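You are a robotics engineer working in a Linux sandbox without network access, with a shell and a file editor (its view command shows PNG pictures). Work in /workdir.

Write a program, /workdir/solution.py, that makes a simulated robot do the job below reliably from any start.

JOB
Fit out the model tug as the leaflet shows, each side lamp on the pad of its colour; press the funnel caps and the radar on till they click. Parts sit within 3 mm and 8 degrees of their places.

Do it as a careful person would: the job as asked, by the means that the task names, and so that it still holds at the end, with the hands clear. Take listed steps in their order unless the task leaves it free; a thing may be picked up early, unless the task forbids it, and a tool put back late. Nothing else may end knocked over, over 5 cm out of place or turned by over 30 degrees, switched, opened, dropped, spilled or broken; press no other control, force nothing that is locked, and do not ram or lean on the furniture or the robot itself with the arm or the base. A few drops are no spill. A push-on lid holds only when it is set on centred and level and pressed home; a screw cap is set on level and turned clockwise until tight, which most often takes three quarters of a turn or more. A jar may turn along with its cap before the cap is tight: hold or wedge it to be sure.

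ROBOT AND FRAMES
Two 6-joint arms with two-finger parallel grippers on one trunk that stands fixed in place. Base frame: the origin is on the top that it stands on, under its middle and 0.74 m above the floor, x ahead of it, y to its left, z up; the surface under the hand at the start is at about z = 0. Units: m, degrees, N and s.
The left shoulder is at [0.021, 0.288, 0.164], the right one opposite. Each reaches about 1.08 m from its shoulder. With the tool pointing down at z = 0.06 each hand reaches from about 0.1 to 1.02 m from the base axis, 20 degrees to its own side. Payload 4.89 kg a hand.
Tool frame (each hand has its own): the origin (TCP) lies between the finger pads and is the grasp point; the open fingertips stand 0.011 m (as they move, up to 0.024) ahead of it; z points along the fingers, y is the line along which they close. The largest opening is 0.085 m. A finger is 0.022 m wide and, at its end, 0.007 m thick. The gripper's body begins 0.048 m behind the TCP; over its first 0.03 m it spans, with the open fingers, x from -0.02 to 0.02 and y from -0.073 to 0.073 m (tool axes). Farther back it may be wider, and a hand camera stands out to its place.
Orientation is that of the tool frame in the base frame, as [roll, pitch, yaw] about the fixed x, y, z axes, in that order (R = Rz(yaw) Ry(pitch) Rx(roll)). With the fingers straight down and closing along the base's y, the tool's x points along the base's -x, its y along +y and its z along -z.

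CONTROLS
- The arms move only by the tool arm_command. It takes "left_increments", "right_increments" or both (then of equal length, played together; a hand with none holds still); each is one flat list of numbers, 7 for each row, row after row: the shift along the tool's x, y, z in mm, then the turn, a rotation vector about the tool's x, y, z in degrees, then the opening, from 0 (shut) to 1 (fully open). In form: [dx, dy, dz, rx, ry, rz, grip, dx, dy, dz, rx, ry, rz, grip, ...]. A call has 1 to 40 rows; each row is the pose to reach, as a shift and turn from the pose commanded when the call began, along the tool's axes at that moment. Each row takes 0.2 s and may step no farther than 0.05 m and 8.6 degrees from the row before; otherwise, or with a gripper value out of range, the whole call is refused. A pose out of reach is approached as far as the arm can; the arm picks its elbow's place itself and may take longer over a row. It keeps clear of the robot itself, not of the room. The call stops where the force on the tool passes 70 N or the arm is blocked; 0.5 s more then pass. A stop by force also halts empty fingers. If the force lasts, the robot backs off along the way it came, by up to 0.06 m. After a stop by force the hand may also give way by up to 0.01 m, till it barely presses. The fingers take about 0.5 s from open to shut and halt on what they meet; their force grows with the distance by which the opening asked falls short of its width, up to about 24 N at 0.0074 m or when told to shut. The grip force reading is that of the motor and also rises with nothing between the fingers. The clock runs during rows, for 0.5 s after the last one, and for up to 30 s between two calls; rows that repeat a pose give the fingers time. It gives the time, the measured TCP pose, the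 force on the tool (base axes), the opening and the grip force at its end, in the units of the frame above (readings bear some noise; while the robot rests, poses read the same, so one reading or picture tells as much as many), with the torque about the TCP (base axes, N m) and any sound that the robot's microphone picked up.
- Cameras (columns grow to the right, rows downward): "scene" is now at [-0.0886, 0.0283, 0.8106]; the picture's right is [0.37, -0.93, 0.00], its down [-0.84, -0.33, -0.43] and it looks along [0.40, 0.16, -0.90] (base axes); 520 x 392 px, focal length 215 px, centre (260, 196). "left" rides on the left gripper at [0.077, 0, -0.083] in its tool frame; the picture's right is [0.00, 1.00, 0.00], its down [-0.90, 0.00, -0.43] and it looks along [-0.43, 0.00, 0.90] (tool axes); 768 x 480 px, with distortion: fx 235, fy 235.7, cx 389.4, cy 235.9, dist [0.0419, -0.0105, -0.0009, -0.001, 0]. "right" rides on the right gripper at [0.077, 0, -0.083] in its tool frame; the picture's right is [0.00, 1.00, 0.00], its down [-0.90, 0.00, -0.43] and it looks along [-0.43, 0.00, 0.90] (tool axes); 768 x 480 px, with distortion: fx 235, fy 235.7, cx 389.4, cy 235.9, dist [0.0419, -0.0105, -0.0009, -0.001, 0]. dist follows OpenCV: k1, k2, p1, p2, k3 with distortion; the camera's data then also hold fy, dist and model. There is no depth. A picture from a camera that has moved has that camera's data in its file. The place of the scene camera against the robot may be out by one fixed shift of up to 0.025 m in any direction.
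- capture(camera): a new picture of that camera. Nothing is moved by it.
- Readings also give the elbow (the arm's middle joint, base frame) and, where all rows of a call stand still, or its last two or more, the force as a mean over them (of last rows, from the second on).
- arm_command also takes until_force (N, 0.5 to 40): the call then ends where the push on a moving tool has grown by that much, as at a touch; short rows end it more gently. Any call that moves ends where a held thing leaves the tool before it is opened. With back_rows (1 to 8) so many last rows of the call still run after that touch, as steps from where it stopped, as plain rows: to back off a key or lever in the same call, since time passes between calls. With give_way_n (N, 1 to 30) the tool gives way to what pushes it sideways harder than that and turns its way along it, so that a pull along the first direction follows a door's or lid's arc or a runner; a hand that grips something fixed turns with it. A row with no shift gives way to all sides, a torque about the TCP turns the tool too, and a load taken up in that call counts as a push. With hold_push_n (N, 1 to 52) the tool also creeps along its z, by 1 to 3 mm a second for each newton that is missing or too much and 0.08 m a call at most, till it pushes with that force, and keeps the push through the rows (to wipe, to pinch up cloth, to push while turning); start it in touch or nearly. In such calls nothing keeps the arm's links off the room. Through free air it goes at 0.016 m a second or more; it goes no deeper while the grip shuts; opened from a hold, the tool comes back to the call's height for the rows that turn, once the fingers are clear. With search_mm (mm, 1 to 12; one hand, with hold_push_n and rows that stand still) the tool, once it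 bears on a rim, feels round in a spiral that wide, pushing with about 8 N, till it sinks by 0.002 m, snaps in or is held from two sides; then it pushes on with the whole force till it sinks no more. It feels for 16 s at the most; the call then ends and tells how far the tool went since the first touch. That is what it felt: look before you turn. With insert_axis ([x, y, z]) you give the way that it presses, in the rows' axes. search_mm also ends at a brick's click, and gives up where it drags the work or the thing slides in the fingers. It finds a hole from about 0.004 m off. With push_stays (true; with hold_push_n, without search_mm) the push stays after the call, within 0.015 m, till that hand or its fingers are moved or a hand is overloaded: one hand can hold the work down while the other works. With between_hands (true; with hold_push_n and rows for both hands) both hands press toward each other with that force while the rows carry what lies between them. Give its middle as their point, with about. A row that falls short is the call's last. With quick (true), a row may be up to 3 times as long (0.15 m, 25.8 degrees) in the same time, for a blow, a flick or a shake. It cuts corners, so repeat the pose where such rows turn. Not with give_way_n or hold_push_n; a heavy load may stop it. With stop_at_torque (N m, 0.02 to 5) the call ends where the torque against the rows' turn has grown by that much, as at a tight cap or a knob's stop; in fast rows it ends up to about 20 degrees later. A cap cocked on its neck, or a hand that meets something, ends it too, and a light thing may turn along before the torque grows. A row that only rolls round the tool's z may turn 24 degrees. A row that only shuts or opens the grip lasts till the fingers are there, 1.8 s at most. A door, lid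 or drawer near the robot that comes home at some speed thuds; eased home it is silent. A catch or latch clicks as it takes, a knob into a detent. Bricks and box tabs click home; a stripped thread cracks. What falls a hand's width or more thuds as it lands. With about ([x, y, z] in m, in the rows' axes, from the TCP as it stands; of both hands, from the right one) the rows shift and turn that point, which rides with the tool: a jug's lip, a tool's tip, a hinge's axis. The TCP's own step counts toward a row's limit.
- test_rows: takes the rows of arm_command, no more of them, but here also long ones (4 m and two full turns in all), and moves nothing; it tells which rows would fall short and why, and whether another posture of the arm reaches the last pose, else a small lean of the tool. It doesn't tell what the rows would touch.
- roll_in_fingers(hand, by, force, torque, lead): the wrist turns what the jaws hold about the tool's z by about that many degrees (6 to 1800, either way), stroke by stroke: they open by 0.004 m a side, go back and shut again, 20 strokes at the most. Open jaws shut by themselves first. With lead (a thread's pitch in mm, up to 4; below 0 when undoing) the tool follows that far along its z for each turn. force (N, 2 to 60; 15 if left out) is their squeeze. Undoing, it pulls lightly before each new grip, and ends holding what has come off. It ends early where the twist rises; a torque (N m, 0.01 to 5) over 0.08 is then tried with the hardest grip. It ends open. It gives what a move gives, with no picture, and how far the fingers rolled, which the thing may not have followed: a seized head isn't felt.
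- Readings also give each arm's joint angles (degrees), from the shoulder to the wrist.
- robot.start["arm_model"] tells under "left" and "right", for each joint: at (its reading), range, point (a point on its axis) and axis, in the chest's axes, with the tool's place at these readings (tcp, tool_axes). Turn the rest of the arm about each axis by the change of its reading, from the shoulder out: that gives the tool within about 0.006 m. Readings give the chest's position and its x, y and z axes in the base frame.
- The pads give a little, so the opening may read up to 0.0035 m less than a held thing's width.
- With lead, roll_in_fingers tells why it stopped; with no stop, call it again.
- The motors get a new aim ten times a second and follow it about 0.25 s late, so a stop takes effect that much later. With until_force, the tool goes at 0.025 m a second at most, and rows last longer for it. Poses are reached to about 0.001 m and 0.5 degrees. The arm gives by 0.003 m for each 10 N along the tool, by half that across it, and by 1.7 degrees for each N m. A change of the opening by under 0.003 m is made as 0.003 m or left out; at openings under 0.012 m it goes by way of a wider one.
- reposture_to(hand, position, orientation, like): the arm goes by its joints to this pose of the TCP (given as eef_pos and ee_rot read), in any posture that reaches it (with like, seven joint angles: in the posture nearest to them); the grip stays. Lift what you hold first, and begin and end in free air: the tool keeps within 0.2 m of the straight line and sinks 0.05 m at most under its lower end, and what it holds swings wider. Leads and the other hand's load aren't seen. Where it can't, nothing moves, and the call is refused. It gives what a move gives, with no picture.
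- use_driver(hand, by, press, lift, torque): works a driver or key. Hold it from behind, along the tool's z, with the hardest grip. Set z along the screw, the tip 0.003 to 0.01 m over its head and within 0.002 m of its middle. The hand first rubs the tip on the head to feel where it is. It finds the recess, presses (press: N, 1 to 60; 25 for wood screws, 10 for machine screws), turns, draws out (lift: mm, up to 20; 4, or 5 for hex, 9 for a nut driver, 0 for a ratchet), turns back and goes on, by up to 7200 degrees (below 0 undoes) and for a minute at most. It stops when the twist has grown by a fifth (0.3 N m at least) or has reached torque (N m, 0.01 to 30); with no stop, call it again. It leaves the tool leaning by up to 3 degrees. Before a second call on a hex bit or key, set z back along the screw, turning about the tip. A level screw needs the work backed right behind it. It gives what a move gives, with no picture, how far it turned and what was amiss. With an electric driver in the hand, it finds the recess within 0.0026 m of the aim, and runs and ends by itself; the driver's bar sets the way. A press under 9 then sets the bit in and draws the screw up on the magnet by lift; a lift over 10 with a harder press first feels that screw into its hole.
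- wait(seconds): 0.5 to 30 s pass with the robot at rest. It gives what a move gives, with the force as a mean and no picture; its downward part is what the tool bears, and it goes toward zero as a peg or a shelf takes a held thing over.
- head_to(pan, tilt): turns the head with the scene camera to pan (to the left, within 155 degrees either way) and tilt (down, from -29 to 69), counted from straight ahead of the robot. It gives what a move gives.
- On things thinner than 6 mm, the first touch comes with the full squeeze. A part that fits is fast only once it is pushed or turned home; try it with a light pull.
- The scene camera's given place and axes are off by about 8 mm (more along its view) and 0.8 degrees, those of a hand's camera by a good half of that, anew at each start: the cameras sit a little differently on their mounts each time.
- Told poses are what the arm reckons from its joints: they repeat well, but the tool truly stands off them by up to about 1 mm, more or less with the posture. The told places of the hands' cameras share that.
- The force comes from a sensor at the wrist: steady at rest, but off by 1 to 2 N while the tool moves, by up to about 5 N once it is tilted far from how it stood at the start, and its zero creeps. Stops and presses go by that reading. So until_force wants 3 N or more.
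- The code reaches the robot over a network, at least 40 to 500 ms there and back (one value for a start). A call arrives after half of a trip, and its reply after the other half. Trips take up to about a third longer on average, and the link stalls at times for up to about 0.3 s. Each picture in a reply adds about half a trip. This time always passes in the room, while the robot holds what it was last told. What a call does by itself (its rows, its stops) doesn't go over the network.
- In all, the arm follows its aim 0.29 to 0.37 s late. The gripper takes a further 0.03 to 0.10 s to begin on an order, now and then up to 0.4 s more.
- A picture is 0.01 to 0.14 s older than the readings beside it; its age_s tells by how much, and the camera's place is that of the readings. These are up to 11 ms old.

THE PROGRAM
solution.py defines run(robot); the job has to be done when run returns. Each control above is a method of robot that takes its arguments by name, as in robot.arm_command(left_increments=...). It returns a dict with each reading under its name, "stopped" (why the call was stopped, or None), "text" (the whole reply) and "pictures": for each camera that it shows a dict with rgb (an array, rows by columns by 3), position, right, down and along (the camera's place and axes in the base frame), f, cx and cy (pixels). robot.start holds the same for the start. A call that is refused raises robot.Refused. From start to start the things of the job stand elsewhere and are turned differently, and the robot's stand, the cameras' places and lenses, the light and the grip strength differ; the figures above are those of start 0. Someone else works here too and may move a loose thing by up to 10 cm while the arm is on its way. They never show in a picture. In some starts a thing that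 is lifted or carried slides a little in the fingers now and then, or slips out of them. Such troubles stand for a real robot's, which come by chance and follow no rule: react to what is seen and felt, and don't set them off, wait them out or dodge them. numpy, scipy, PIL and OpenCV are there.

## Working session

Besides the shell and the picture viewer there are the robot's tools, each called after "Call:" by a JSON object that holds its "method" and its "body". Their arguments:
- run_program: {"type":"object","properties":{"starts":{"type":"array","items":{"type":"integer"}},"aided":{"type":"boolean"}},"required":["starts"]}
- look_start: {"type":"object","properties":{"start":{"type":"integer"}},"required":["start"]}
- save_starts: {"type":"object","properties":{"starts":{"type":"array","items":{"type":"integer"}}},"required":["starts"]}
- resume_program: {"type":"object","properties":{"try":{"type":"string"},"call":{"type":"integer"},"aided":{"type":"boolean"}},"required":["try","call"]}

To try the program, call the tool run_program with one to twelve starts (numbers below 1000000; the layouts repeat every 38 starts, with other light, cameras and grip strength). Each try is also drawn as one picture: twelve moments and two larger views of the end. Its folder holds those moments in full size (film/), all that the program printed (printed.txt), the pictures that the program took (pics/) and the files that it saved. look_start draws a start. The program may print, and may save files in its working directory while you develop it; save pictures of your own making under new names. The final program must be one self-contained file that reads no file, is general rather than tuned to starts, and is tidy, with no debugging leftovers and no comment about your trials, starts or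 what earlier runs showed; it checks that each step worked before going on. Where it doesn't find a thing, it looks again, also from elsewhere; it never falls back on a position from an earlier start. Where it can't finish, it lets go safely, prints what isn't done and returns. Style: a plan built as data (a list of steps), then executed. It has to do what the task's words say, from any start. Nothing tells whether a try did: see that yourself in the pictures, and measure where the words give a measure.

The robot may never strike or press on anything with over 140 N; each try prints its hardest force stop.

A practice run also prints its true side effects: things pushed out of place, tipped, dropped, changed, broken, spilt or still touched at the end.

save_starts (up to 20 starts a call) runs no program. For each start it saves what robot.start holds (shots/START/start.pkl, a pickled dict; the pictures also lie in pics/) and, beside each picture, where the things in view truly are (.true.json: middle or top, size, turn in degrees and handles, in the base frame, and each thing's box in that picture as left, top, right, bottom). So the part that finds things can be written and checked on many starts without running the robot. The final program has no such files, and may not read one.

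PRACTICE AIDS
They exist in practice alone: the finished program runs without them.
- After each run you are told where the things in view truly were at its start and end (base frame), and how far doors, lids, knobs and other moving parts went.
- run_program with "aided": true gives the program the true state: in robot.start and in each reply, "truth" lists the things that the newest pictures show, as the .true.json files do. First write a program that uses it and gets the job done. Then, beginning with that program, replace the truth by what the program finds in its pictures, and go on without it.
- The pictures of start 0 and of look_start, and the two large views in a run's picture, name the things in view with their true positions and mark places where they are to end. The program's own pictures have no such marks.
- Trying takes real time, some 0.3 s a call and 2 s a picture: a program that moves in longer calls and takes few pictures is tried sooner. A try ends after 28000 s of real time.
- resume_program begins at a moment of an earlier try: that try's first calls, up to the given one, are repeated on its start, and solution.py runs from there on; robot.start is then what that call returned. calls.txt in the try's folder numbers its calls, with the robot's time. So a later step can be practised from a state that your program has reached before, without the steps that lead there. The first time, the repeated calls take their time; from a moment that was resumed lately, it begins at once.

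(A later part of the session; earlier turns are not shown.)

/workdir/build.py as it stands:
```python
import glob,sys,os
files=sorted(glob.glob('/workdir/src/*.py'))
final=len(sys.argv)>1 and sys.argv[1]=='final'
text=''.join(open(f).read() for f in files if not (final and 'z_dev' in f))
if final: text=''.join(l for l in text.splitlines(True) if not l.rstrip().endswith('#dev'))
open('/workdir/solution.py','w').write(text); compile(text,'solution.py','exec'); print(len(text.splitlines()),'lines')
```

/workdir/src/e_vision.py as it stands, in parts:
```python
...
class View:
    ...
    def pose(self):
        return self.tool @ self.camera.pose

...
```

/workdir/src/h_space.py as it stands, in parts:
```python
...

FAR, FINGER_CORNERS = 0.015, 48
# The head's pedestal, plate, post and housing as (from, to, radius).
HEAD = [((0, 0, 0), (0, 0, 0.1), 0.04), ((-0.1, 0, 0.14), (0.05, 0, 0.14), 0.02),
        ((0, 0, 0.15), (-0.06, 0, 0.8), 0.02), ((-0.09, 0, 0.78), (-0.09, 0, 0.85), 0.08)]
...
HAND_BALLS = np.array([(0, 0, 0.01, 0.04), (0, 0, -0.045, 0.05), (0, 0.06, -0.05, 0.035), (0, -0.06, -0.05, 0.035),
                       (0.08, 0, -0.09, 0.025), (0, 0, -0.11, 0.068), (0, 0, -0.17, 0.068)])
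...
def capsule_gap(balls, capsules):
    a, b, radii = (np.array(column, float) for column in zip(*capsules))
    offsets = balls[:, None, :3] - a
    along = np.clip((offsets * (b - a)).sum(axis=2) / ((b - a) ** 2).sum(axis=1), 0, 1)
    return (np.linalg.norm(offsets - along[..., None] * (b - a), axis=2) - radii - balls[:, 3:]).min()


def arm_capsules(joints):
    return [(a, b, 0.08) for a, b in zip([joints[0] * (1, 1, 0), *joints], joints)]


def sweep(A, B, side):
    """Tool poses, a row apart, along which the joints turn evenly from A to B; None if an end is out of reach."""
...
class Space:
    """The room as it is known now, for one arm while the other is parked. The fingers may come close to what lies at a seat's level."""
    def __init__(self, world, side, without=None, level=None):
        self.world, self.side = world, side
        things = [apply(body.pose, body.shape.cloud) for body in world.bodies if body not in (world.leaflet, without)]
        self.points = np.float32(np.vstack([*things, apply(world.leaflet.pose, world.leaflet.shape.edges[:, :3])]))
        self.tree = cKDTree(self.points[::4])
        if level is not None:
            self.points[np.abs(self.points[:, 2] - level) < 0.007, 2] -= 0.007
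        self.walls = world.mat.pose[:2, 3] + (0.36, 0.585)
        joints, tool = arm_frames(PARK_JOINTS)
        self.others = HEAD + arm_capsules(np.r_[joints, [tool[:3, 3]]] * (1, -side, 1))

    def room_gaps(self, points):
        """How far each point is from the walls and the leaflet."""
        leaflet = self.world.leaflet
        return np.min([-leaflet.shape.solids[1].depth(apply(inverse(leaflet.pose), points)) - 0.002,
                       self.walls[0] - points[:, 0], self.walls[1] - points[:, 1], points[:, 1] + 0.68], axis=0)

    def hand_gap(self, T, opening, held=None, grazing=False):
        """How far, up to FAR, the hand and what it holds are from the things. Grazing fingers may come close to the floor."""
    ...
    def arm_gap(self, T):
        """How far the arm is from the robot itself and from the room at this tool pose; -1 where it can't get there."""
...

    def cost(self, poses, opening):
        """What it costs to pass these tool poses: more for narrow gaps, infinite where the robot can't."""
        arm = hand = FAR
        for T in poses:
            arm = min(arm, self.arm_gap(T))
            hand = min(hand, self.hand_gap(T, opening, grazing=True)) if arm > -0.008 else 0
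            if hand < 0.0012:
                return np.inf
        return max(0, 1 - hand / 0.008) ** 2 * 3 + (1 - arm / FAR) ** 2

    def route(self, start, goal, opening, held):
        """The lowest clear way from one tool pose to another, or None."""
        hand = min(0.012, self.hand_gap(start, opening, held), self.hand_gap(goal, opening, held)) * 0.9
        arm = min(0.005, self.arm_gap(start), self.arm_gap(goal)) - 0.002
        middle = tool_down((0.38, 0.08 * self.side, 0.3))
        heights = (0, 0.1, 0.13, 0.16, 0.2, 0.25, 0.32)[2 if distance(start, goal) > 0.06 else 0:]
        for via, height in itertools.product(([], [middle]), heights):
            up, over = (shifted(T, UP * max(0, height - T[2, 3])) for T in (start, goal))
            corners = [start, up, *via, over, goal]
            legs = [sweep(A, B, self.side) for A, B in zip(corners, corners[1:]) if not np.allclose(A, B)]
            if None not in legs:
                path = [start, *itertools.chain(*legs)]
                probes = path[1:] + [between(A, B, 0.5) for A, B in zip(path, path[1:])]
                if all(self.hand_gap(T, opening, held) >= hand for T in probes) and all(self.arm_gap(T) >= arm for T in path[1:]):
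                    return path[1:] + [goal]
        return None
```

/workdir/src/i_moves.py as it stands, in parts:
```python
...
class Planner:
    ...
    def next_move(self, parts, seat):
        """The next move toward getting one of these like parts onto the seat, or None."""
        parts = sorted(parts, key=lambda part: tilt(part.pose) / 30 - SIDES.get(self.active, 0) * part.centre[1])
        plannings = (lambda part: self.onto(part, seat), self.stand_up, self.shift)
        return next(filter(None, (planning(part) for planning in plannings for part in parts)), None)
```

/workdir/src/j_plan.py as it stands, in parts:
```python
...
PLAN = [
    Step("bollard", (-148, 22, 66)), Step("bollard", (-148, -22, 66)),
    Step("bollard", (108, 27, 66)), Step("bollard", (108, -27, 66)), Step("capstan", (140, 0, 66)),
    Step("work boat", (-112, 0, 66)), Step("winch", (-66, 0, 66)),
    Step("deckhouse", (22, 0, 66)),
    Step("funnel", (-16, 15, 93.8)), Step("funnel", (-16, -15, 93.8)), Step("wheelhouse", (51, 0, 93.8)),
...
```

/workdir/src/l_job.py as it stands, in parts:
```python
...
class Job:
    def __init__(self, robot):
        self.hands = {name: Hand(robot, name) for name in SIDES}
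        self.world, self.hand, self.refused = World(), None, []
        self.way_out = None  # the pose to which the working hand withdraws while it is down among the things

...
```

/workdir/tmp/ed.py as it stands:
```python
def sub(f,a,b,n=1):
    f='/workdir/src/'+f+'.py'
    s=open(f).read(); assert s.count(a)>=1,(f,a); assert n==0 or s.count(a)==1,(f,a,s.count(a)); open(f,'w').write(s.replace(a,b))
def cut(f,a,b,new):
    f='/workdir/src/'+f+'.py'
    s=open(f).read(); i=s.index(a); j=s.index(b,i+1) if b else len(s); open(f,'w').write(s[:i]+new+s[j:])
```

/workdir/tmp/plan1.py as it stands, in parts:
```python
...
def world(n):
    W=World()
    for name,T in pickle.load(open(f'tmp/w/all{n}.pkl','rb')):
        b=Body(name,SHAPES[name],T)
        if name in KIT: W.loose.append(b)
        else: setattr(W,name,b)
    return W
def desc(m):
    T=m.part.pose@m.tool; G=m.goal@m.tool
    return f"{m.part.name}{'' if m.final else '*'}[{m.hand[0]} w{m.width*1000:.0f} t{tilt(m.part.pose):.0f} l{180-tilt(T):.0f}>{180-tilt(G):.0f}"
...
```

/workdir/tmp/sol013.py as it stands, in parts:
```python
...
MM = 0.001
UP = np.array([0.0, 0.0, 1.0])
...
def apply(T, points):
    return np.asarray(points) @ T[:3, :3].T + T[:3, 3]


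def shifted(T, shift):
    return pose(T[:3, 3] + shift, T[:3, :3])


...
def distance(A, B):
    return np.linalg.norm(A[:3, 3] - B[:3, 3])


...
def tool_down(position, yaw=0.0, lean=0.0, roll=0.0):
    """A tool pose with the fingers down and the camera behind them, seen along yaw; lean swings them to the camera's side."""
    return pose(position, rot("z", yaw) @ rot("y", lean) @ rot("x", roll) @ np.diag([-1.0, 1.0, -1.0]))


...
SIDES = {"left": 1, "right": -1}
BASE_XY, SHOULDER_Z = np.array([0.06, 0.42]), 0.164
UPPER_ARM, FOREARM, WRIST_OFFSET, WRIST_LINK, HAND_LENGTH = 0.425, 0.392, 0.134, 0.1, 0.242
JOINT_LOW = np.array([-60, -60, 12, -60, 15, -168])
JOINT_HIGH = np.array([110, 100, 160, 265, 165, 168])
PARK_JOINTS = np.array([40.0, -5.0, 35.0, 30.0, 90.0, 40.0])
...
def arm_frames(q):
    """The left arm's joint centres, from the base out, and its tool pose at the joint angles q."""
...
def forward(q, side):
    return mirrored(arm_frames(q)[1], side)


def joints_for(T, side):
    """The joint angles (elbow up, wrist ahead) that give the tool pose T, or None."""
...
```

```bash
cd /workdir; export OMP_NUM_THREADS=1; cat > tmp/dbg1.py <<'E'
exec(open('tmp/plan1.py').read().split("if __name__")[0])
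def why(self,start,goal,opening,held):
        hand = min(0.012, self.hand_gap(start, opening, held), self.hand_gap(goal, opening, held)) * 0.9
        arm = min(0.005, self.arm_gap(start), self.arm_gap(goal)) - 0.002
        print('need',hand,arm,joints_for(start,self.side),joints_for(goal,self.side))
        middle = tool_down((0.38, 0.08 * self.side, 0.3))
        heights = (0, 0.1, 0.13, 0.16, 0.2, 0.25, 0.32)
        for via, height in itertools.product(([], [middle]), heights):
            up, over = (shifted(T, UP * max(0, height - T[2, 3])) for T in (start, goal))
            corners = [start, up, *via, over, goal]
            legs = [sweep(A, B, self.side) for A, B in zip(corners, corners[1:]) if not np.allclose(A, B)]
            if None not in legs:
                path = [start, *itertools.chain(*legs)]
                a=[self.arm_gap(T) for T in path[1:]]; k=np.argmin(a)
                print(len(via),height,min(self.hand_gap(T, opening, held) for T in path),min(a),joints_for(path[k+1],self.side))
            else: print(len(via),height,'noleg')
for n,name in ((61,'winch'),(68,'winch'),(69,'work boat'),(53,'winch')):
    W=world(n); st=[s for s in PLAN if s.part==name][0]
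    m=Planner(W,'right',[]).next_move([b for b in W.loose if b.name==st.part],W.hull.pose@pose(np.array(st.seat)*MM))
    print(n,desc(m),m.part.centre,W.hull.centre)
    S=Space(W,SIDES[m.hand]); A=shifted(m.part.pose@m.tool,m.way)
    why(S,forward(PARK_JOINTS,1),A,m.opening,None)
E
python3 tmp/dbg1.py
```

```text
61 winch[l w42 t30 l5>26 [0.36 0.46 0.02] [0.18 0.07 0.04]
need 0.0108 0.003 [40. -5. 35. 30. 90. 40.] [-36.39 -18.8  144.45 121.91  86.54  48.03]
0 0 0.015 0.006552283663304454 [-29.44 -17.55 134.5  113.56  86.85  47.3 ]
0 0.1 0.015 0.0065522836633044815 [-29.44 -18.69 133.58 111.5   86.85  47.3 ]
0 0.13 0.015 0.0064848703462165955 [-28.75 -21.5  129.61 104.75  86.89  47.22]
0 0.16 0.015 0.006479487845014254 [-28.34 -23.6  125.88  98.94  86.9   47.18]
0 0.2 0.015 0.006502457314491417 [-27.9  -25.45 120.8   92.04  86.92  47.13]
0 0.25 0.015 0.006564161269442101 [-27.4  -26.54 114.22  84.38  86.95  47.08]
0 0.32 0.015 0.006866861795164861 [-26.2  -26.19 103.95  74.52  87.    46.96]
1 0 0.015 0.006665265849056962 [-26.89 -16.93 138.42 118.29  87.03  45.46]
1 0.1 0.015 0.006665265849056962 [-26.89 -18.01 137.56 116.35  87.03  45.46]
1 0.13 0.015 0.00687975715267366 [-26.16 -20.62 134.3  110.52  87.07  45.26]
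1 0.16 0.015 0.00687975715267366 [-26.16 -22.7  131.3  105.44  87.07  45.26]
1 0.2 0.015 0.0068797571526736465 [-26.16 -24.57 127.03  99.3   87.07  45.26]
1 0.25 0.015 0.00687975715267366 [-26.16 -25.76 121.32  92.4   87.07  45.26]
1 0.32 0.015 0.00687975715267366 [-26.16 -25.8  112.66  83.71  87.07  45.26]
68 winch[l w42 t0 l0>1 [0.42 0.43 0.02] [0.21 0.13 0.04]
need 0.0108 0.003 [40. -5. 35. 30. 90. 40.] [-23.42  -8.72 139.38 131.    90.18 -19.78]
0 0 0.015 0.05246644446390975 [-23.42  -8.72 139.38 131.    90.18 -19.78]
0 0.1 0.015 0.05246644446390975 [-23.42 -10.37 138.24 128.21  90.18 -19.78]
0 0.13 0.015 0.05210527973974639 [-23.42 -11.23 137.36 126.48  90.18 -19.78]
0 0.16 0.015 0.05144605542255915 [-23.42 -12.57 135.78 123.54  90.18 -19.78]
0 0.2 0.015 0.050101502793951154 [-23.42 -13.9  133.47 119.91  90.18 -19.78]
0 0.25 0.015 0.047917579746403156 [-23.42 -16.14 128.5  112.7   90.18 -19.78]
0 0.32 0.015 0.04356915150683311 [-23.42 -16.3  123.45 107.49  90.18 -19.78]
1 0 0.015 0.05246644446390975 [-23.42  -8.72 139.38 131.    90.18 -19.78]
1 0.1 0.015 0.05246644446390975 [-23.42 -10.37 138.24 128.21  90.18 -19.78]
1 0.13 0.015 0.05210527973974639 [-23.42 -11.23 137.36 126.48  90.18 -19.78]
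1 0.16 0.015 0.05144605542255915 [-23.42 -12.57 135.78 123.54  90.18 -19.78]
1 0.2 0.015 0.050101502793951154 [-23.42 -13.9  133.47 119.91  90.18 -19.78]
1 0.25 0.015 0.047917579746403156 [-23.42 -16.14 128.5  112.7   90.18 -19.78]
1 0.32 0.015 0.04356915150683311 [-23.42 -16.3  123.45 107.49  90.18 -19.78]
69 work boat*[l w24 t22 l29>20 [0.23 0.46 0.01] [0.23 0.07 0.04]
need 0.0108 -0.0028684948698661124 [40. -5. 35. 30. 90. 40.] [-57.7  -21.69 145.12  95.24  95.92 117.5 ]
0 0 0.015 -0.012172077212431345 [-45.49 -19.6  131.36  87.08  95.18 107.81]
0 0.1 0.015 -0.009132554550358931 [-45.49 -21.34 129.77  83.76  95.18 107.81]
0 0.13 0.015 -0.005018209661834352 [-49.56 -24.77 131.08  80.46  95.43 111.04]
0 0.16 0.015 -0.003217342192754649 [-57.7  -26.34 139.12  84.58  95.92 117.5 ]
0 0.2 0.015 -0.00658038268548127 [-57.7  -26.07 138.    83.73  95.92 117.5 ]
0 0.25 0.015 -0.011305432512137828 [-57.7  -27.53 132.42  76.69  95.92 117.5 ]
0 0.32 0.006153653413151439 -0.020360532804092495 [-57.7  -26.98 127.05  71.87  95.92 117.5 ]
1 0 0.015 -0.0008684948698661123 [-57.7  -21.69 145.12  95.24  95.92 117.5 ]
1 0.1 0.015 -0.0008684948698661123 [-57.7  -23.67 143.31  91.44  95.92 117.5 ]
1 0.13 0.015 -0.001886957274643655 [-57.7  -24.13 142.47  90.14  95.92 117.5 ]
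1 0.16 0.015 -0.003217342192754649 [-57.7  -26.34 139.12  84.58  95.92 117.5 ]
1 0.2 0.015 -0.00658038268548127 [-57.7  -26.07 138.    83.73  95.92 117.5 ]
1 0.25 0.015 -0.011305432512137828 [-57.7  -27.53 132.42  76.69  95.92 117.5 ]
1 0.32 0.006153653413151439 -0.020360532804092495 [-57.7  -26.98 127.05  71.87  95.92 117.5 ]
53 winch[l w28 t1 l13>6 [0.41 0.47 0.02] [0.2  0.12 0.05]
need 0.0108 0.003 [40. -5. 35. 30. 90. 40.] [-22.02  -6.11 137.24 129.44 102.42 -81.75]
0 0 0.015 0.005555016708357669 [-22.02  -6.11 137.24 129.44 102.42 -81.75]
0 0.1 0.015 0.005555016708357669 [-22.02  -7.43 136.35 127.23 102.42 -81.75]
0 0.13 0.015 0.005555016708357669 [-22.02 -10.78 133.57 121.11 102.42 -81.75]
0 0.16 0.015 0.005555016708357669 [-22.02 -13.49 130.51 115.33 102.42 -81.75]
0 0.2 0.015 0.005555016708357669 [-22.02 -16.22 126.04 108.13 102.42 -81.75]
0 0.25 0.015 0.005555016708357669 [-22.02 -18.39 119.89  99.81 102.42 -81.75]
0 0.32 0.015 0.005555016708357669 [-22.02 -19.51 110.3   89.11 102.42 -81.75]
1 0 0.015 0.005555016708357669 [-22.02  -6.11 137.24 129.44 102.42 -81.75]
1 0.1 0.015 0.005555016708357669 [-22.02  -7.43 136.35 127.23 102.42 -81.75]
1 0.13 0.015 0.005555016708357669 [-22.02 -10.78 133.57 121.11 102.42 -81.75]
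1 0.16 0.015 0.005555016708357669 [-22.02 -13.49 130.51 115.33 102.42 -81.75]
1 0.2 0.015 0.005555016708357669 [-22.02 -16.22 126.04 108.13 102.42 -81.75]
1 0.25 0.015 0.005555016708357669 [-22.02 -18.39 119.89  99.81 102.42 -81.75]
1 0.32 0.015 0.005555016708357669 [-22.02 -19.51 110.3   89.11 102.42 -81.75]
```

```bash
cd /workdir; export OMP_NUM_THREADS=1; cat > tmp/dbg1.py <<'E'
src=open('tmp/plan1.py').read()
exec(src.split("if __name__")[0])
def parts(self,T):
        q = joints_for(T, self.side)
        joints = arm_frames(q)[0] * (1, self.side, 1)
        upper, fore, wrist = (np.c_[np.vstack([np.linspace(joints[k], joints[k + 1], count) for k, count in links]), np.full(size, radius)]
                              for links, size, radius in ((((1, 7), (2, 2)), 9, 0.06), (((3, 7),), 7, 0.055), (((4, 3), (5, 3)), 6, 0.065)))
        housings = np.c_[[*np.linspace(joints[1], 1.5 * joints[1] - 0.5 * joints[0], 3), joints[2]], np.full(4, 0.078)]
        hand, links = np.c_[apply(T, HAND_BALLS[:, :3]), HAND_BALLS[:, 3]], np.r_[upper, fore, wrist, housings]
        d,i=self.tree.query(links[:, :3]); k=np.argmin(d-links[:,3])
        return round(capsule_gap(np.r_[hand, wrist], arm_capsules(joints)[:3]),4), round(capsule_gap(np.r_[hand, links], self.others),4), 'thing',k,round((d-links[:,3])[k]-.01,4),self.tree.data[i[k]].round(3),'room',round((self.room_gaps(links[:,:3])-links[:,3]).min()-.01,4)
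def why(self,start,goal,opening,held):
        hand = min(0.012, self.hand_gap(start, opening, held), self.hand_gap(goal, opening, held)) * 0.9
        arm = min(0.005, self.arm_gap(start), self.arm_gap(goal)) - 0.002
        print('need',hand,arm,joints_for(start,self.side),joints_for(goal,self.side))
        middle = tool_down((0.38, 0.08 * self.side, 0.3))
        heights = (0, 0.13,  0.2, 0.32)
        for via, height in itertools.product(([], [middle]), heights):
            up, over = (shifted(T, UP * max(0, height - T[2, 3])) for T in (start, goal))
            corners = [start, up, *via, over, goal]
            legs = [sweep(A, B, self.side) for A, B in zip(corners, corners[1:]) if not np.allclose(A, B)]
            if None not in legs:
                path = [start, *itertools.chain(*legs)]
                a=[self.arm_gap(T) for T in path[1:]]; k=np.argmin(a)
                print(len(via),height,round(min(self.hand_gap(T, opening, held) for T in path),4),round(min(a),4),joints_for(path[k+1],self.side),parts(self,path[k+1]))
            else: print(len(via),height,'noleg')
_r=Space.route
def route(self,*a):
    p=_r(self,*a)
    if p is None: why(self,*a)
    return p
Space.route=route
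exec("if __name__"+src.split("if __name__")[1])
E
python3 tmp/dbg1.py 61 68 53 48 2>&1 | cut -c1-230
```

```text
need 0.0108 0.0016589977564644524 [40. -5. 35. 30. 90. 40.] [-43.79 -15.26 141.21 111.78  78.67  39.38]
0 0 0.015 -0.0116 [-28.55 -13.39 121.9   96.91  80.73  39.49] (np.float64(0.1878), np.float64(0.1685), 'thing', np.int64(24), np.float64(-0.0116), array([0.17, 0.22, 0.09]), 'room', np.float64(0.0152))
0 0.13 0.015 -0.0116 [-27.83 -16.86 117.52  89.19  80.83  39.5 ] (np.float64(0.194), np.float64(0.1515), 'thing', np.int64(24), np.float64(-0.0116), array([0.17, 0.22, 0.09]), 'room', np.float64(0.0235))
0 0.2 0.015 -0.0114 [-29.82 -21.01 112.96  80.13  80.56  39.48] (np.float64(0.1915), np.float64(0.1322), 'thing', np.int64(24), np.float64(-0.0114), array([0.17, 0.22, 0.09]), 'room', np.float64(0.0268))
0 0.32 0.015 -0.0115 [-27.03 -21.7   96.41  63.36  80.94  39.5 ] (np.float64(0.2194), np.float64(0.132), 'thing', np.int64(24), np.float64(-0.0115), array([0.17, 0.22, 0.09]), 'room', np.float64(0.0454))
1 0 0.015 -0.0115 [-29.02 -13.35 133.42 108.74  80.94  37.51] (np.float64(0.1397), np.float64(0.169), 'thing', np.int64(24), np.float64(-0.0115), array([0.17, 0.22, 0.09]), 'room', np.float64(0.0289))
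1 0.13 0.015 -0.0116 [-27.96 -16.66 129.51 101.71  81.1   37.38] (np.float64(0.1533), np.float64(0.1524), 'thing', np.int64(24), np.float64(-0.0116), array([0.17, 0.22, 0.09]), 'room', np.float64(0.0336))
1 0.2 0.015 -0.0116 [-27.96 -20.25 122.92  91.54  81.1   37.38] (np.float64(0.1659), np.float64(0.1367), 'thing', np.int64(24), np.float64(-0.0116), array([0.17, 0.22, 0.09]), 'room', np.float64(0.0355))
1 0.32 0.015 -0.0115 [-26.75 -21.22 109.57  77.44  81.29  37.23] (np.float64(0.2038), np.float64(0.134), 'thing', np.int64(24), np.float64(-0.0115), array([0.17, 0.22, 0.09]), 'room', np.float64(0.0387))
need 0.0108 0.0016589977564644524 [-43.79 -15.26 141.21 111.78  78.67  39.38] [ 55.56 -10.08 134.27 137.99  88.93 -34.05]
0 0 0.015 -0.0116 [-27.23 -14.4  140.05 116.14  80.38  27.14] (np.float64(0.1067), np.float64(0.1631), 'thing', np.int64(24), np.float64(-0.0116), array([0.17, 0.22, 0.09]), 'room', np.float64(0.0485))
0 0.13 0.015 -0.0116 [-27.23 -18.05 136.49 108.92  80.38  27.14] (np.float64(0.1249), np.float64(0.1463), 'thing', np.int64(24), np.float64(-0.0116), array([0.17, 0.22, 0.09]), 'room', np.float64(0.0484))
0 0.2 0.015 -0.0116 [-27.23 -22.58 128.67  96.57  80.38  27.14] (np.float64(0.1486), np.float64(0.1286), 'thing', np.int64(24), np.float64(-0.0116), array([0.17, 0.22, 0.09]), 'room', np.float64(0.0482))
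0 0.32 0.015 -0.0116 [-27.23 -24.79 112.18  77.88  80.38  27.14] (np.float64(0.1885), np.float64(0.1213), 'thing', np.int64(24), np.float64(-0.0116), array([0.17, 0.22, 0.09]), 'room', np.float64(0.0482))
1 0 0.015 -0.0115 [-29.02 -13.35 133.42 108.74  80.94  37.51] (np.float64(0.1397), np.float64(0.169), 'thing', np.int64(24), np.float64(-0.0115), array([0.17, 0.22, 0.09]), 'room', np.float64(0.0289))
1 0.13 0.015 -0.0116 [-27.96 -16.66 129.51 101.71  81.1   37.38] (np.float64(0.1533), np.float64(0.1524), 'thing', np.int64(24), np.float64(-0.0116), array([0.17, 0.22, 0.09]), 'room', np.float64(0.0336))
1 0.2 0.015 -0.0116 [-27.96 -20.25 122.92  91.54  81.1   37.38] (np.float64(0.1659), np.float64(0.1367), 'thing', np.int64(24), np.float64(-0.0116), array([0.17, 0.22, 0.09]), 'room', np.float64(0.0355))
1 0.32 0.015 -0.0115 [-26.75 -21.22 109.57  77.44  81.29  37.23] (np.float64(0.2038), np.float64(0.134), 'thing', np.int64(24), np.float64(-0.0115), array([0.17, 0.22, 0.09]), 'room', np.float64(0.0387))
61 16s bollard*[r w16 t83 l20>13 3.2s] bollard*[r w16 t90 l43>47 1.0s] winch[l w42 t30 l18>14 NOROUTE1 NOROUTE2 0.2s] radar*[r w21 t83 l20>22 3.6s] radar*[r w38 t90 l43>47 1.2s]
need 0.0108 0.003 [ 22.   -13.57 132.72 122.71  78.74 -75.79] [-23.42  -8.72 139.38 131.    90.18 -19.78]
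0 0 0.015 -0.0016 [-10.44 -10.11 137.48 128.63  86.91 -35.78] (np.float64(0.1199), np.float64(0.1304), 'thing', np.int64(24), np.float64(-0.0016), array([0.11, 0.18, 0.09]), 'room', np.float64(0.1021))
0 0.13 0.015 -0.0016 [-10.44 -13.69 134.6  122.17  86.91 -35.78] (np.float64(0.1341), np.float64(0.1304), 'thing', np.int64(24), np.float64(-0.0016), array([0.11, 0.18, 0.09]), 'room', np.float64(0.1023))
0 0.2 0.015 -0.0016 [-10.44 -18.45 127.63 110.44  86.91 -35.78] (np.float64(0.1655), np.float64(0.1304), 'thing', np.int64(24), np.float64(-0.0016), array([0.11, 0.18, 0.09]), 'room', np.float64(0.1023))
0 0.32 0.015 -0.0016 [-10.44 -21.57 111.7   91.39  86.91 -35.78] (np.float64(0.2192), np.float64(0.1304), 'thing', np.int64(24), np.float64(-0.0016), array([0.11, 0.18, 0.09]), 'room', np.float64(0.1023))
1 0 0.015 -0.0016 [-11.08  -8.02 130.82 123.06  90.14  -8.28] (np.float64(0.1517), np.float64(0.1313), 'thing', np.int64(24), np.float64(-0.0016), array([0.11, 0.18, 0.09]), 'room', np.float64(0.0931))
1 0.13 0.015 -0.0015 [-10.05 -11.73 127.08 115.61  90.14  -7.32] (np.float64(0.1678), np.float64(0.1299), 'thing', np.int64(24), np.float64(-0.0015), array([0.11, 0.18, 0.09]), 'room', np.float64(0.0983))
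1 0.2 0.015 -0.0012 [-13.7  -16.64 122.96 106.6   90.15 -10.72] (np.float64(0.1839), np.float64(0.1352), 'thing', np.int64(24), np.float64(-0.0012), array([0.11, 0.18, 0.09]), 'room', np.float64(0.0848))
1 0.32 0.015 -0.0012 [-13.7  -19.02 109.82  91.08  90.15 -10.72] (np.float64(0.2238), np.float64(0.1352), 'thing', np.int64(24), np.float64(-0.0012), array([0.11, 0.18, 0.09]), 'room', np.float64(0.085))
need 0.0108 0.003 [-23.42  -8.72 139.38 131.    90.18 -19.78] [ 33.11 -14.15 131.9  118.29  90.49  25.05]
0 0 0.015 -0.0016 [-12.12  -9.81 137.89 128.46  90.24 -10.81] (np.float64(0.1179), np.float64(0.1327), 'thing', np.int64(24), np.float64(-0.0016), array([0.11, 0.18, 0.09]), 'room', np.float64(0.0955))
0 0.13 0.015 -0.0016 [-10.86 -13.83 134.58 121.14  90.25  -9.82] (np.float64(0.1342), np.float64(0.1309), 'thing', np.int64(24), np.float64(-0.0016), array([0.11, 0.18, 0.09]), 'room', np.float64(0.1007))
0 0.2 0.015 -0.0016 [-10.86 -18.71 127.33 109.01  90.25  -9.82] (np.float64(0.1667), np.float64(0.1309), 'thing', np.int64(24), np.float64(-0.0016), array([0.11, 0.18, 0.09]), 'room', np.float64(0.1007))
0 0.32 0.015 -0.0016 [-10.86 -21.65 111.31  90.05  90.25  -9.82] (np.float64(0.2202), np.float64(0.1309), 'thing', np.int64(24), np.float64(-0.0016), array([0.11, 0.18, 0.09]), 'room', np.float64(0.1007))
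1 0 0.015 -0.0016 [-11.08  -8.02 130.82 123.06  90.14  -8.28] (np.float64(0.1517), np.float64(0.1313), 'thing', np.int64(24), np.float64(-0.0016), array([0.11, 0.18, 0.09]), 'room', np.float64(0.0931))
1 0.13 0.015 -0.0015 [-10.05 -11.73 127.08 115.61  90.14  -7.32] (np.float64(0.1678), np.float64(0.1299), 'thing', np.int64(24), np.float64(-0.0015), array([0.11, 0.18, 0.09]), 'room', np.float64(0.0983))
1 0.2 0.015 -0.0012 [-13.7  -16.64 122.96 106.6   90.15 -10.72] (np.float64(0.1839), np.float64(0.1352), 'thing', np.int64(24), np.float64(-0.0012), array([0.11, 0.18, 0.09]), 'room', np.float64(0.0848))
1 0.32 0.015 -0.0012 [-13.7  -19.02 109.82  91.08  90.15 -10.72] (np.float64(0.2238), np.float64(0.1352), 'thing', np.int64(24), np.float64(-0.0012), array([0.11, 0.18, 0.09]), 'room', np.float64(0.085))
68 15s winch[l w42 t0 l0>1 NOROUTE1 NOROUTE2 0.0s] wheelhouse*[l w49 t12 l45>55 1.9s] radar*[r w22 t118 l14>14 4.1s] radar*[r w38 t90 l35>55 0.8s]
need 0.0108 0.003 [ 72.16  24.27  90.47 117.03  95.94  50.58] [62.63 72.79 14.92 98.23 96.03 32.05]
0 0 0.015 0.0135 [ 66.6   52.57  46.4  106.06  95.99  39.77] (np.float64(0.247), np.float64(0.0135), 'thing', np.int64(18), np.float64(0.2045), array([0.16, 0.27, 0.09]), 'room', np.float64(0.2252))
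0 0.13 noleg
0 0.2 noleg
0 0.32 noleg
1 0 0.015 0.0418 [62.63 72.79 14.92 98.23 96.03 32.05] (np.float64(0.247), np.float64(0.0418), 'thing', np.int64(8), np.float64(0.1216), array([ 0.25, -0.02,  0.1 ]), 'room', np.float64(0.1317))
1 0.13 noleg
1 0.2 noleg
1 0.32 noleg
need 0.0108 0.003 [62.63 72.79 14.92 98.23 96.03 32.05] [ 65.48  14.88 106.62 132.76  86.95 -46.32]
0 0 0.015 0.0305 [ 63.44  56.24  41.12 108.09  93.44   9.66] (np.float64(0.247), np.float64(0.0305), 'thing', np.int64(16), np.float64(0.1887), array([0.61, 0.29, 0.22]), 'room', np.float64(0.187))
0 0.13 noleg
0 0.2 noleg
0 0.32 noleg
1 0 0.015 0.0531 [60.82 68.43 19.77 98.14 95.7  31.94] (np.float64(0.247), np.float64(0.0531), 'thing', np.int64(16), np.float64(0.1325), array([0.61, 0.29, 0.22]), 'room', np.float64(0.1323))
1 0.13 noleg
1 0.2 noleg
1 0.32 noleg
53 10s winch[r w42 t1 l12>12 NOROUTE1 NOROUTE2 0.1s] funnel*[r w22 t90 l43>47 0.5s] radar*[r w38 t91 l0>1 2.6s] radar*[r w38 t90 l43>47 0.9s]
need 0.0108 0.003 [40. -5. 35. 30. 90. 40.] [ 67.    68.21  19.06  73.57  82.75 -51.62]
0 0 0.015 -0.0267 [54.04 33.07 26.71 52.65 86.23 -7.64] (np.float64(0.2382), np.float64(-0.0267), 'thing', np.int64(22), np.float64(0.2487), array([0.2 , 0.14, 0.07]), 'room', np.float64(0.1606))
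0 0.13 noleg
0 0.2 noleg
0 0.32 noleg
1 0 0.015 0.0084 [ 67.    68.21  19.06  73.57  82.75 -51.62] (np.float64(0.247), np.float64(0.0084), 'thing', np.int64(25), np.float64(0.1076), array([0.17, 0.03, 0.14]), 'room', np.float64(0.1343))
1 0.13 noleg
1 0.2 noleg
1 0.32 noleg
need 0.0108 0.003 [ 67.    68.21  19.06  73.57  82.75 -51.62] [ 38.16 -16.57 125.96 112.2   66.94 -95.61]
0 0 0.015 0.0203 [ 65.07  62.56  26.18  76.14  81.69 -54.56] (np.float64(0.247), np.float64(0.0203), 'thing', np.int64(25), np.float64(0.1393), array([0.17, 0.03, 0.14]), 'room', np.float64(0.1384))
0 0.13 noleg
0 0.2 noleg
0 0.32 noleg
1 0 0.015 0.0216 [ 64.94  64.1   23.68  74.84  83.15 -47.09] (np.float64(0.247), np.float64(0.0216), 'thing', np.int64(25), np.float64(0.1288), array([0.17, 0.03, 0.14]), 'room', np.float64(0.1387))
1 0.13 noleg
1 0.2 noleg
1 0.32 noleg
48 9s funnel cap[l w23 t32 l15>23 NOROUTE1 NOROUTE2 0.1s] radar*[l w39 t89 l0>1 2.6s] radar*[l w38 t90 l43>47 0.9s]
```

```bash
cd /workdir; export OMP_NUM_THREADS=1; python3 - <<'E'
exec(open('tmp/ed.py').read())
sub('h_space','''        self.others = HEAD + arm_capsules(np.r_[joints, [tool[:3, 3]]] * (1, -side, 1))
''','''        self.others = HEAD + arm_capsules(np.r_[joints, [tool[:3, 3]]] * (1, -side, 1))
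        # The shoulder's housing swings low over the table: the narrowest gap on the way to each angle of the first joint.
        angles = np.radians(SWINGS)[:, None]
        housing = np.stack(np.broadcast_arrays(BASE_XY[0] - HOUSING * np.sin(angles), side * (BASE_XY[1] - HOUSING * np.cos(angles)), SHOULDER_Z), -1)
        self.swing_gaps = np.minimum.accumulate(cKDTree(self.points[self.points[:, 2] > 0.06]).query(housing)[0].min(axis=1)[::-1])[::-1] - 0.088
''')
sub('h_space','''FAR, FINGER_CORNERS = 0.015, 48
''','''FAR, FINGER_CORNERS = 0.015, 48
SWINGS, HOUSING = np.arange(JOINT_LOW[0], JOINT_HIGH[0], 2), WRIST_OFFSET * np.array([1, 1.25, 1.5])
''')
cut('h_space','''        housings = np.c_''','''    def cost(''','''        hand, links = np.c_[apply(T, HAND_BALLS[:, :3]), HAND_BALLS[:, 3]], np.r_[upper, fore, wrist, [[*joints[2], 0.086]]]
        room = np.min([self.room_gaps(links[:, :3]), self.tree.query(links[:, :3], distance_upper_bound=0.1)[0], links[:, 2]], axis=0)
        return min(capsule_gap(np.r_[hand, wrist], arm_capsules(joints)[:3]), capsule_gap(np.r_[hand, links], self.others),
                   (room - links[:, 3]).min() - 0.01, np.interp(q[0], SWINGS, self.swing_gaps))

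''')
sub('h_space','''        heights = (0, 0.1, 0.13, 0.16, 0.2, 0.25, 0.32)[2 if distance(start, goal) > 0.06 else 0:]
        for via, height in itertools.product(([], [middle]), heights):
            up, over = (shifted(T, UP * max(0, height - T[2, 3])) for T in (start, goal))
''','''        heights = (0, 0.1, 0.13, 0.16, 0.2, 0.25, 0.32)[2 if distance(start, goal) > 0.06 else 0:]

        def raised(T, height):
            choices = (shifted(T, UP * max(0, share * (height - T[2, 3]))) for share in (1, 0.7, 0.4))
            return next((choice for choice in choices if self.arm_gap(choice) >= arm), T)

        for via, height in itertools.product(([], [middle]), heights):
            up, over = raised(start, height), raised(goal, height)
''')
sub('l_job','''        self.way_out = None  # the pose''','''        self.last_fit = None  # the part fitted last, with the hand's name and its pose in doing so
        self.way_out = None  # the pose''')
E
python3 tmp/dbg1.py 61 68 53 48 69 75 2>&1 | cut -c1-330
```

```text
61 16s bollard*[r w16 t83 l20>13 3.2s] bollard*[r w16 t90 l43>47 1.0s] winch*[r w42 t30 l17>47 0.3s] radar*[r w21 t83 l20>22 3.4s] radar*[r w38 t90 l43>47 1.2s]
68 15s wheelhouse*[l w49 t12 l45>55 1.9s] radar*[r w22 t118 l14>14 4.1s] radar*[r w38 t90 l35>55 0.8s]
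53 10s funnel*[r w22 t90 l43>47 0.6s] radar*[r w38 t91 l0>1 2.4s] radar*[r w38 t90 l43>47 0.8s]
48 9s radar*[l w39 t89 l0>1 2.5s] radar*[l w38 t90 l43>47 0.9s]
69 8s work boat*[l w24 t22 l29>20 0.2s] radar*[r w38 t90 l55>35 0.8s]
75 22s funnel*[l w23 t90 l20>20 3.5s] funnel*[l w22 t90 l55>35 0.9s] funnel*[l w22 t90 l0>0 2.7s] funnel*[l w22 t90 l35>55 0.9s] searchlight*[r w27 t109 l14>5 2.7s] searchlight*[l w14 t90 l35>55 0.7s] radar*[r w38 t89 l0>1 2.5s] radar*[r w38 t90 l43>47 0.7s]
```

```bash
cd /workdir; python3 build.py; python3 -m pyflakes solution.py 2>&1 | head
```

```text
1905 lines
python3.13: No module named pyflakes
```

Call:
{"method": "run_program", "body": {"starts": [42,44,53]}}

```text
start 42: the program ran to its end; ended at 1126 s after 601 calls; force stops 0; side effects: none; picture: runs/017_start42/film.png
truly, at the start (base frame, m): tug hull middle [0.265, 0.055, 0.046], turned -90.0 degrees; deckhouse middle [0.189, 0.318, 0.026], turned 10.0 degrees; wheelhouse middle [0.444, 0.238, 0.027], turned 127.0 degrees; funnel middle [0.127, -0.018, 0.024], turned 17.0 degrees; funnel middle [0.476, -0.365, 0.011], turned 4.0 degrees; wheelhouse roof middle [0.453, 0.45, 0.018], turned 135.0 degrees; mast middle [0.404, 0.099, 0.039], turned -128.0 degrees; searchlight middle [0.382, -0.343, 0.013], turned -13.0 degrees; red side lamp middle [0.342, -0.133, 0.018], turned 47.0 degrees; green side lamp middle [0.329, -0.238, 0.018], turned -12.0 degrees; towing winch middle [0.222, 0.401, 0.024], turned 68.0 degrees; work boat middle [0.354, 0.191, 0.017], turned 161.0 degrees; capstan middle [0.33, -0.349, 0.01], turned -144.0 degrees; bollard middle [0.362, -0.08, 0.018], turned 69.0 degrees; bollard middle [0.448, -0.035, 0.018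], turned 56.0 degrees; bollard middle [0.486, -0.296, 0.007], turned 72.0 degrees
truly, at the end (base frame, m): tug hull middle [0.265, 0.055, 0.046], turned -90.0 degrees; deckhouse middle [0.265, 0.033, 0.093], turned -90.0 degrees; wheelhouse middle [0.265, 0.003, 0.121], turned -90.0 degrees; funnel middle [0.28, 0.071, 0.126], turned -73.0 degrees; funnel middle [0.25, 0.071, 0.126], turned -169.0 degrees; wheelhouse roof middle [0.265, 0.003, 0.143], turned -90.0 degrees; mast middle [0.265, 0.023, 0.175], turned -165.0 degrees; searchlight middle [0.265, -0.017, 0.157], turned -91.0 degrees; red side lamp middle [0.286, 0.003, 0.154], turned 113.0 degrees; green side lamp middle [0.244, 0.004, 0.154], turned 26.0 degrees; towing winch middle [0.265, 0.121, 0.09], turned -91.0 degrees; work boat middle [0.265, 0.167, 0.083], turned 90.0 degrees; capstan middle [0.265, -0.085, 0.087], turned -19.0 degrees; bollard middle [0.243, 0.203, 0.084], turned 105.0 degrees; bollard middle [0.292, -0.053, 0.084], turned 66.0 degrees; bollard middle [0.238, -0.053, 0.084], turned -23.0 degrees
wheelhouse: the part slipped out of the fingers
roof: the roof is not where it was
The tug is fitted out.

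start 44: the program ran to its end; ended at 970 s after 539 calls; force stops 0; side effects: none; picture: runs/017_start44/film.png
truly, at the start (base frame, m): tug hull middle [0.209, 0.042, 0.044], turned 123.0 degrees; deckhouse middle [0.21, 0.322, 0.027], turned -163.0 degrees; wheelhouse middle [0.225, 0.458, 0.024], turned 177.0 degrees; funnel middle [0.227, -0.177, 0.032], turned -90.0 degrees; funnel middle [0.196, -0.233, 0.032], turned -145.0 degrees; wheelhouse roof middle [0.417, 0.205, 0.019], turned -179.0 degrees; mast middle [0.387, 0.128, 0.039], turned -103.0 degrees; red side lamp middle [0.484, 0.033, 0.01], turned -58.0 degrees; green side lamp middle [0.447, -0.304, 0.018], turned -157.0 degrees; towing winch middle [0.348, 0.424, 0.024], turned 4.0 degrees; work boat middle [0.453, 0.34, 0.017], turned -114.0 degrees; capstan middle [0.388, -0.325, 0.021], turned 163.0 degrees; bollard middle [0.306, -0.199, 0.018], turned -169.0 degrees; bollard middle [0.492, -0.139, 0.007], turned -89.0 degrees; bollard middle [0.38, -0.192, 0.018], turned -174.0 degrees; bollard middle [0.458, 0.134, 0.018], turned 176.0 degrees
truly, at the end (base frame, m): tug hull middle [0.209, 0.042, 0.044], turned 123.0 degrees; deckhouse middle [0.195, 0.061, 0.091], turned 124.0 degrees; funnel middle [0.227, 0.037, 0.125], turned -74.0 degrees; funnel middle [0.202, 0.021, 0.124], turned -136.0 degrees; wheelhouse roof middle [0.176, 0.086, 0.14], turned 123.0 degrees; mast middle [0.185, 0.069, 0.173], turned -134.0 degrees; searchlight middle [0.164, 0.103, 0.154], turned 124.0 degrees; red side lamp middle [0.158, 0.073, 0.151], turned 164.0 degrees; green side lamp middle [0.193, 0.096, 0.152], turned -87.0 degrees; towing winch middle [0.243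, -0.013, 0.09], turned 124.0 degrees; work boat middle [0.269, -0.051, 0.085], turned -57.0 degrees; capstan middle [0.13, 0.159, 0.082], turned -142.0 degrees; bollard middle [0.27, -0.093, 0.085], turned -156.0 degrees; bollard middle [0.17, 0.147, 0.081], turned 22.0 degrees; bollard middle [0.307, -0.069, 0.087], turned -161.0 degrees; bollard middle [0.125, 0.118, 0.079], turned -168.0 degrees
The tug is fitted out.

start 53: the program ran to its end; ended at 2386 s after 1009 calls; force stops 0; side effects: none; picture: runs/017_start53/film.png
truly, at the start (base frame, m): tug hull middle [0.199, 0.119, 0.046], turned -69.0 degrees; deckhouse middle [0.437, 0.383, 0.027], turned 1.0 degrees; wheelhouse middle [0.419, 0.207, 0.027], turned 68.0 degrees; funnel middle [0.161, -0.128, 0.011], turned 90.0 degrees; funnel middle [0.295, -0.279, 0.032], turned 88.0 degrees; wheelhouse roof middle [0.33, 0.349, 0.019], turned -90.0 degrees; mast middle [0.451, 0.103, 0.039], turned 97.0 degrees; searchlight middle [0.217, -0.226, 0.021], turned 176.0 degrees; red side lamp middle [0.47, -0.213, 0.018], turned -39.0 degrees; green side lamp middle [0.392, -0.121, 0.018], turned -2.0 degrees; towing winch middle [0.409, 0.473, 0.024], turned 30.0 degrees; work boat middle [0.409, 0.289, 0.017], turned 149.0 degrees; capstan middle [0.276, -0.11, 0.021], turned 12.0 degrees; bollard middle [0.407, 0.125, 0.018], turned 108.0 degrees; bollard middle [0.367, -0.052, 0.018], turned 161.0 degrees; bollard middle [0.362, -0.181, 0.018], turned -179.0 degrees
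truly, at the end (base frame, m): tug hull middle [0.194, 0.121, 0.044], turned -69.0 degrees; deckhouse middle [0.198, 0.101, 0.092], turned 111.0 degrees; wheelhouse middle [0.334, 0.185, 0.027], turned 60.0 degrees; funnel middle [0.081, 0.093, 0.011], turned 112.0 degrees; funnel middle [0.194, 0.137, 0.125], turned 151.0 degrees; wheelhouse roof middle [0.33, 0.349, 0.019], turned -90.0 degrees; mast middle [0.451, 0.103, 0.039], turned 97.0 degrees; searchlight middle [0.217, -0.226, 0.021], turned 176.0 degrees; towing winch middle [0.167, 0.183, 0.087], turned 111.0 degrees; work boat middle [0.15, 0.226, 0.078], turned 111.0 degrees; capstan middle [0.242, -0.009, 0.09], turned 10.0 degrees; bollard middle [0.205, 0.011, 0.085], turned 154.0 degrees; bollard middle [0.255, 0.031, 0.088], turned 179.0 degrees; bollard middle [0.158, 0.267, 0.079], turned -100.0 degrees; bollard middle [0.117, 0.251, 0.076], turned -154.0 degrees; funnel cap middle [0.351, -0.282, 0.016], turned 71.0 degrees
bollard: the part slipped out of the fingers
winch: the winch is not where it was
winch: the winch is not where it was
winch: the winch is not where it was
winch: the winch is not where it was
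winch: the winch is not where it was
winch: the winch is not where it was
wheelhouse: the wheelhouse does not go onto its peg
wheelhouse: the wheelhouse does not go onto its peg
wheelhouse: the wheelhouse does not go onto its peg
wheelhouse: the wheelhouse does not go onto its peg
wheelhouse: the wheelhouse does not go onto its peg
wheelhouse: the wheelhouse does not go onto its peg
wheelhouse: the wheelhouse does not go onto its peg
wheelhouse: the wheelhouse does not go onto its peg
wheelhouse: the wheelhouse does not go onto its peg
wheelhouse: the wheelhouse does not go onto its peg
wheelhouse: the wheelhouse does not go onto its peg
wheelhouse: the wheelhouse does not go onto its peg
wheelhouse: the wheelhouse does not go onto its peg
wheelhouse: the wheelhouse does not go onto its peg
wheelhouse: the wheelhouse does not go onto its peg
Not done: wheelhouse, funnel cap, funnel cap, roof, searchlight, green lamp, red lamp, mast, radar
```

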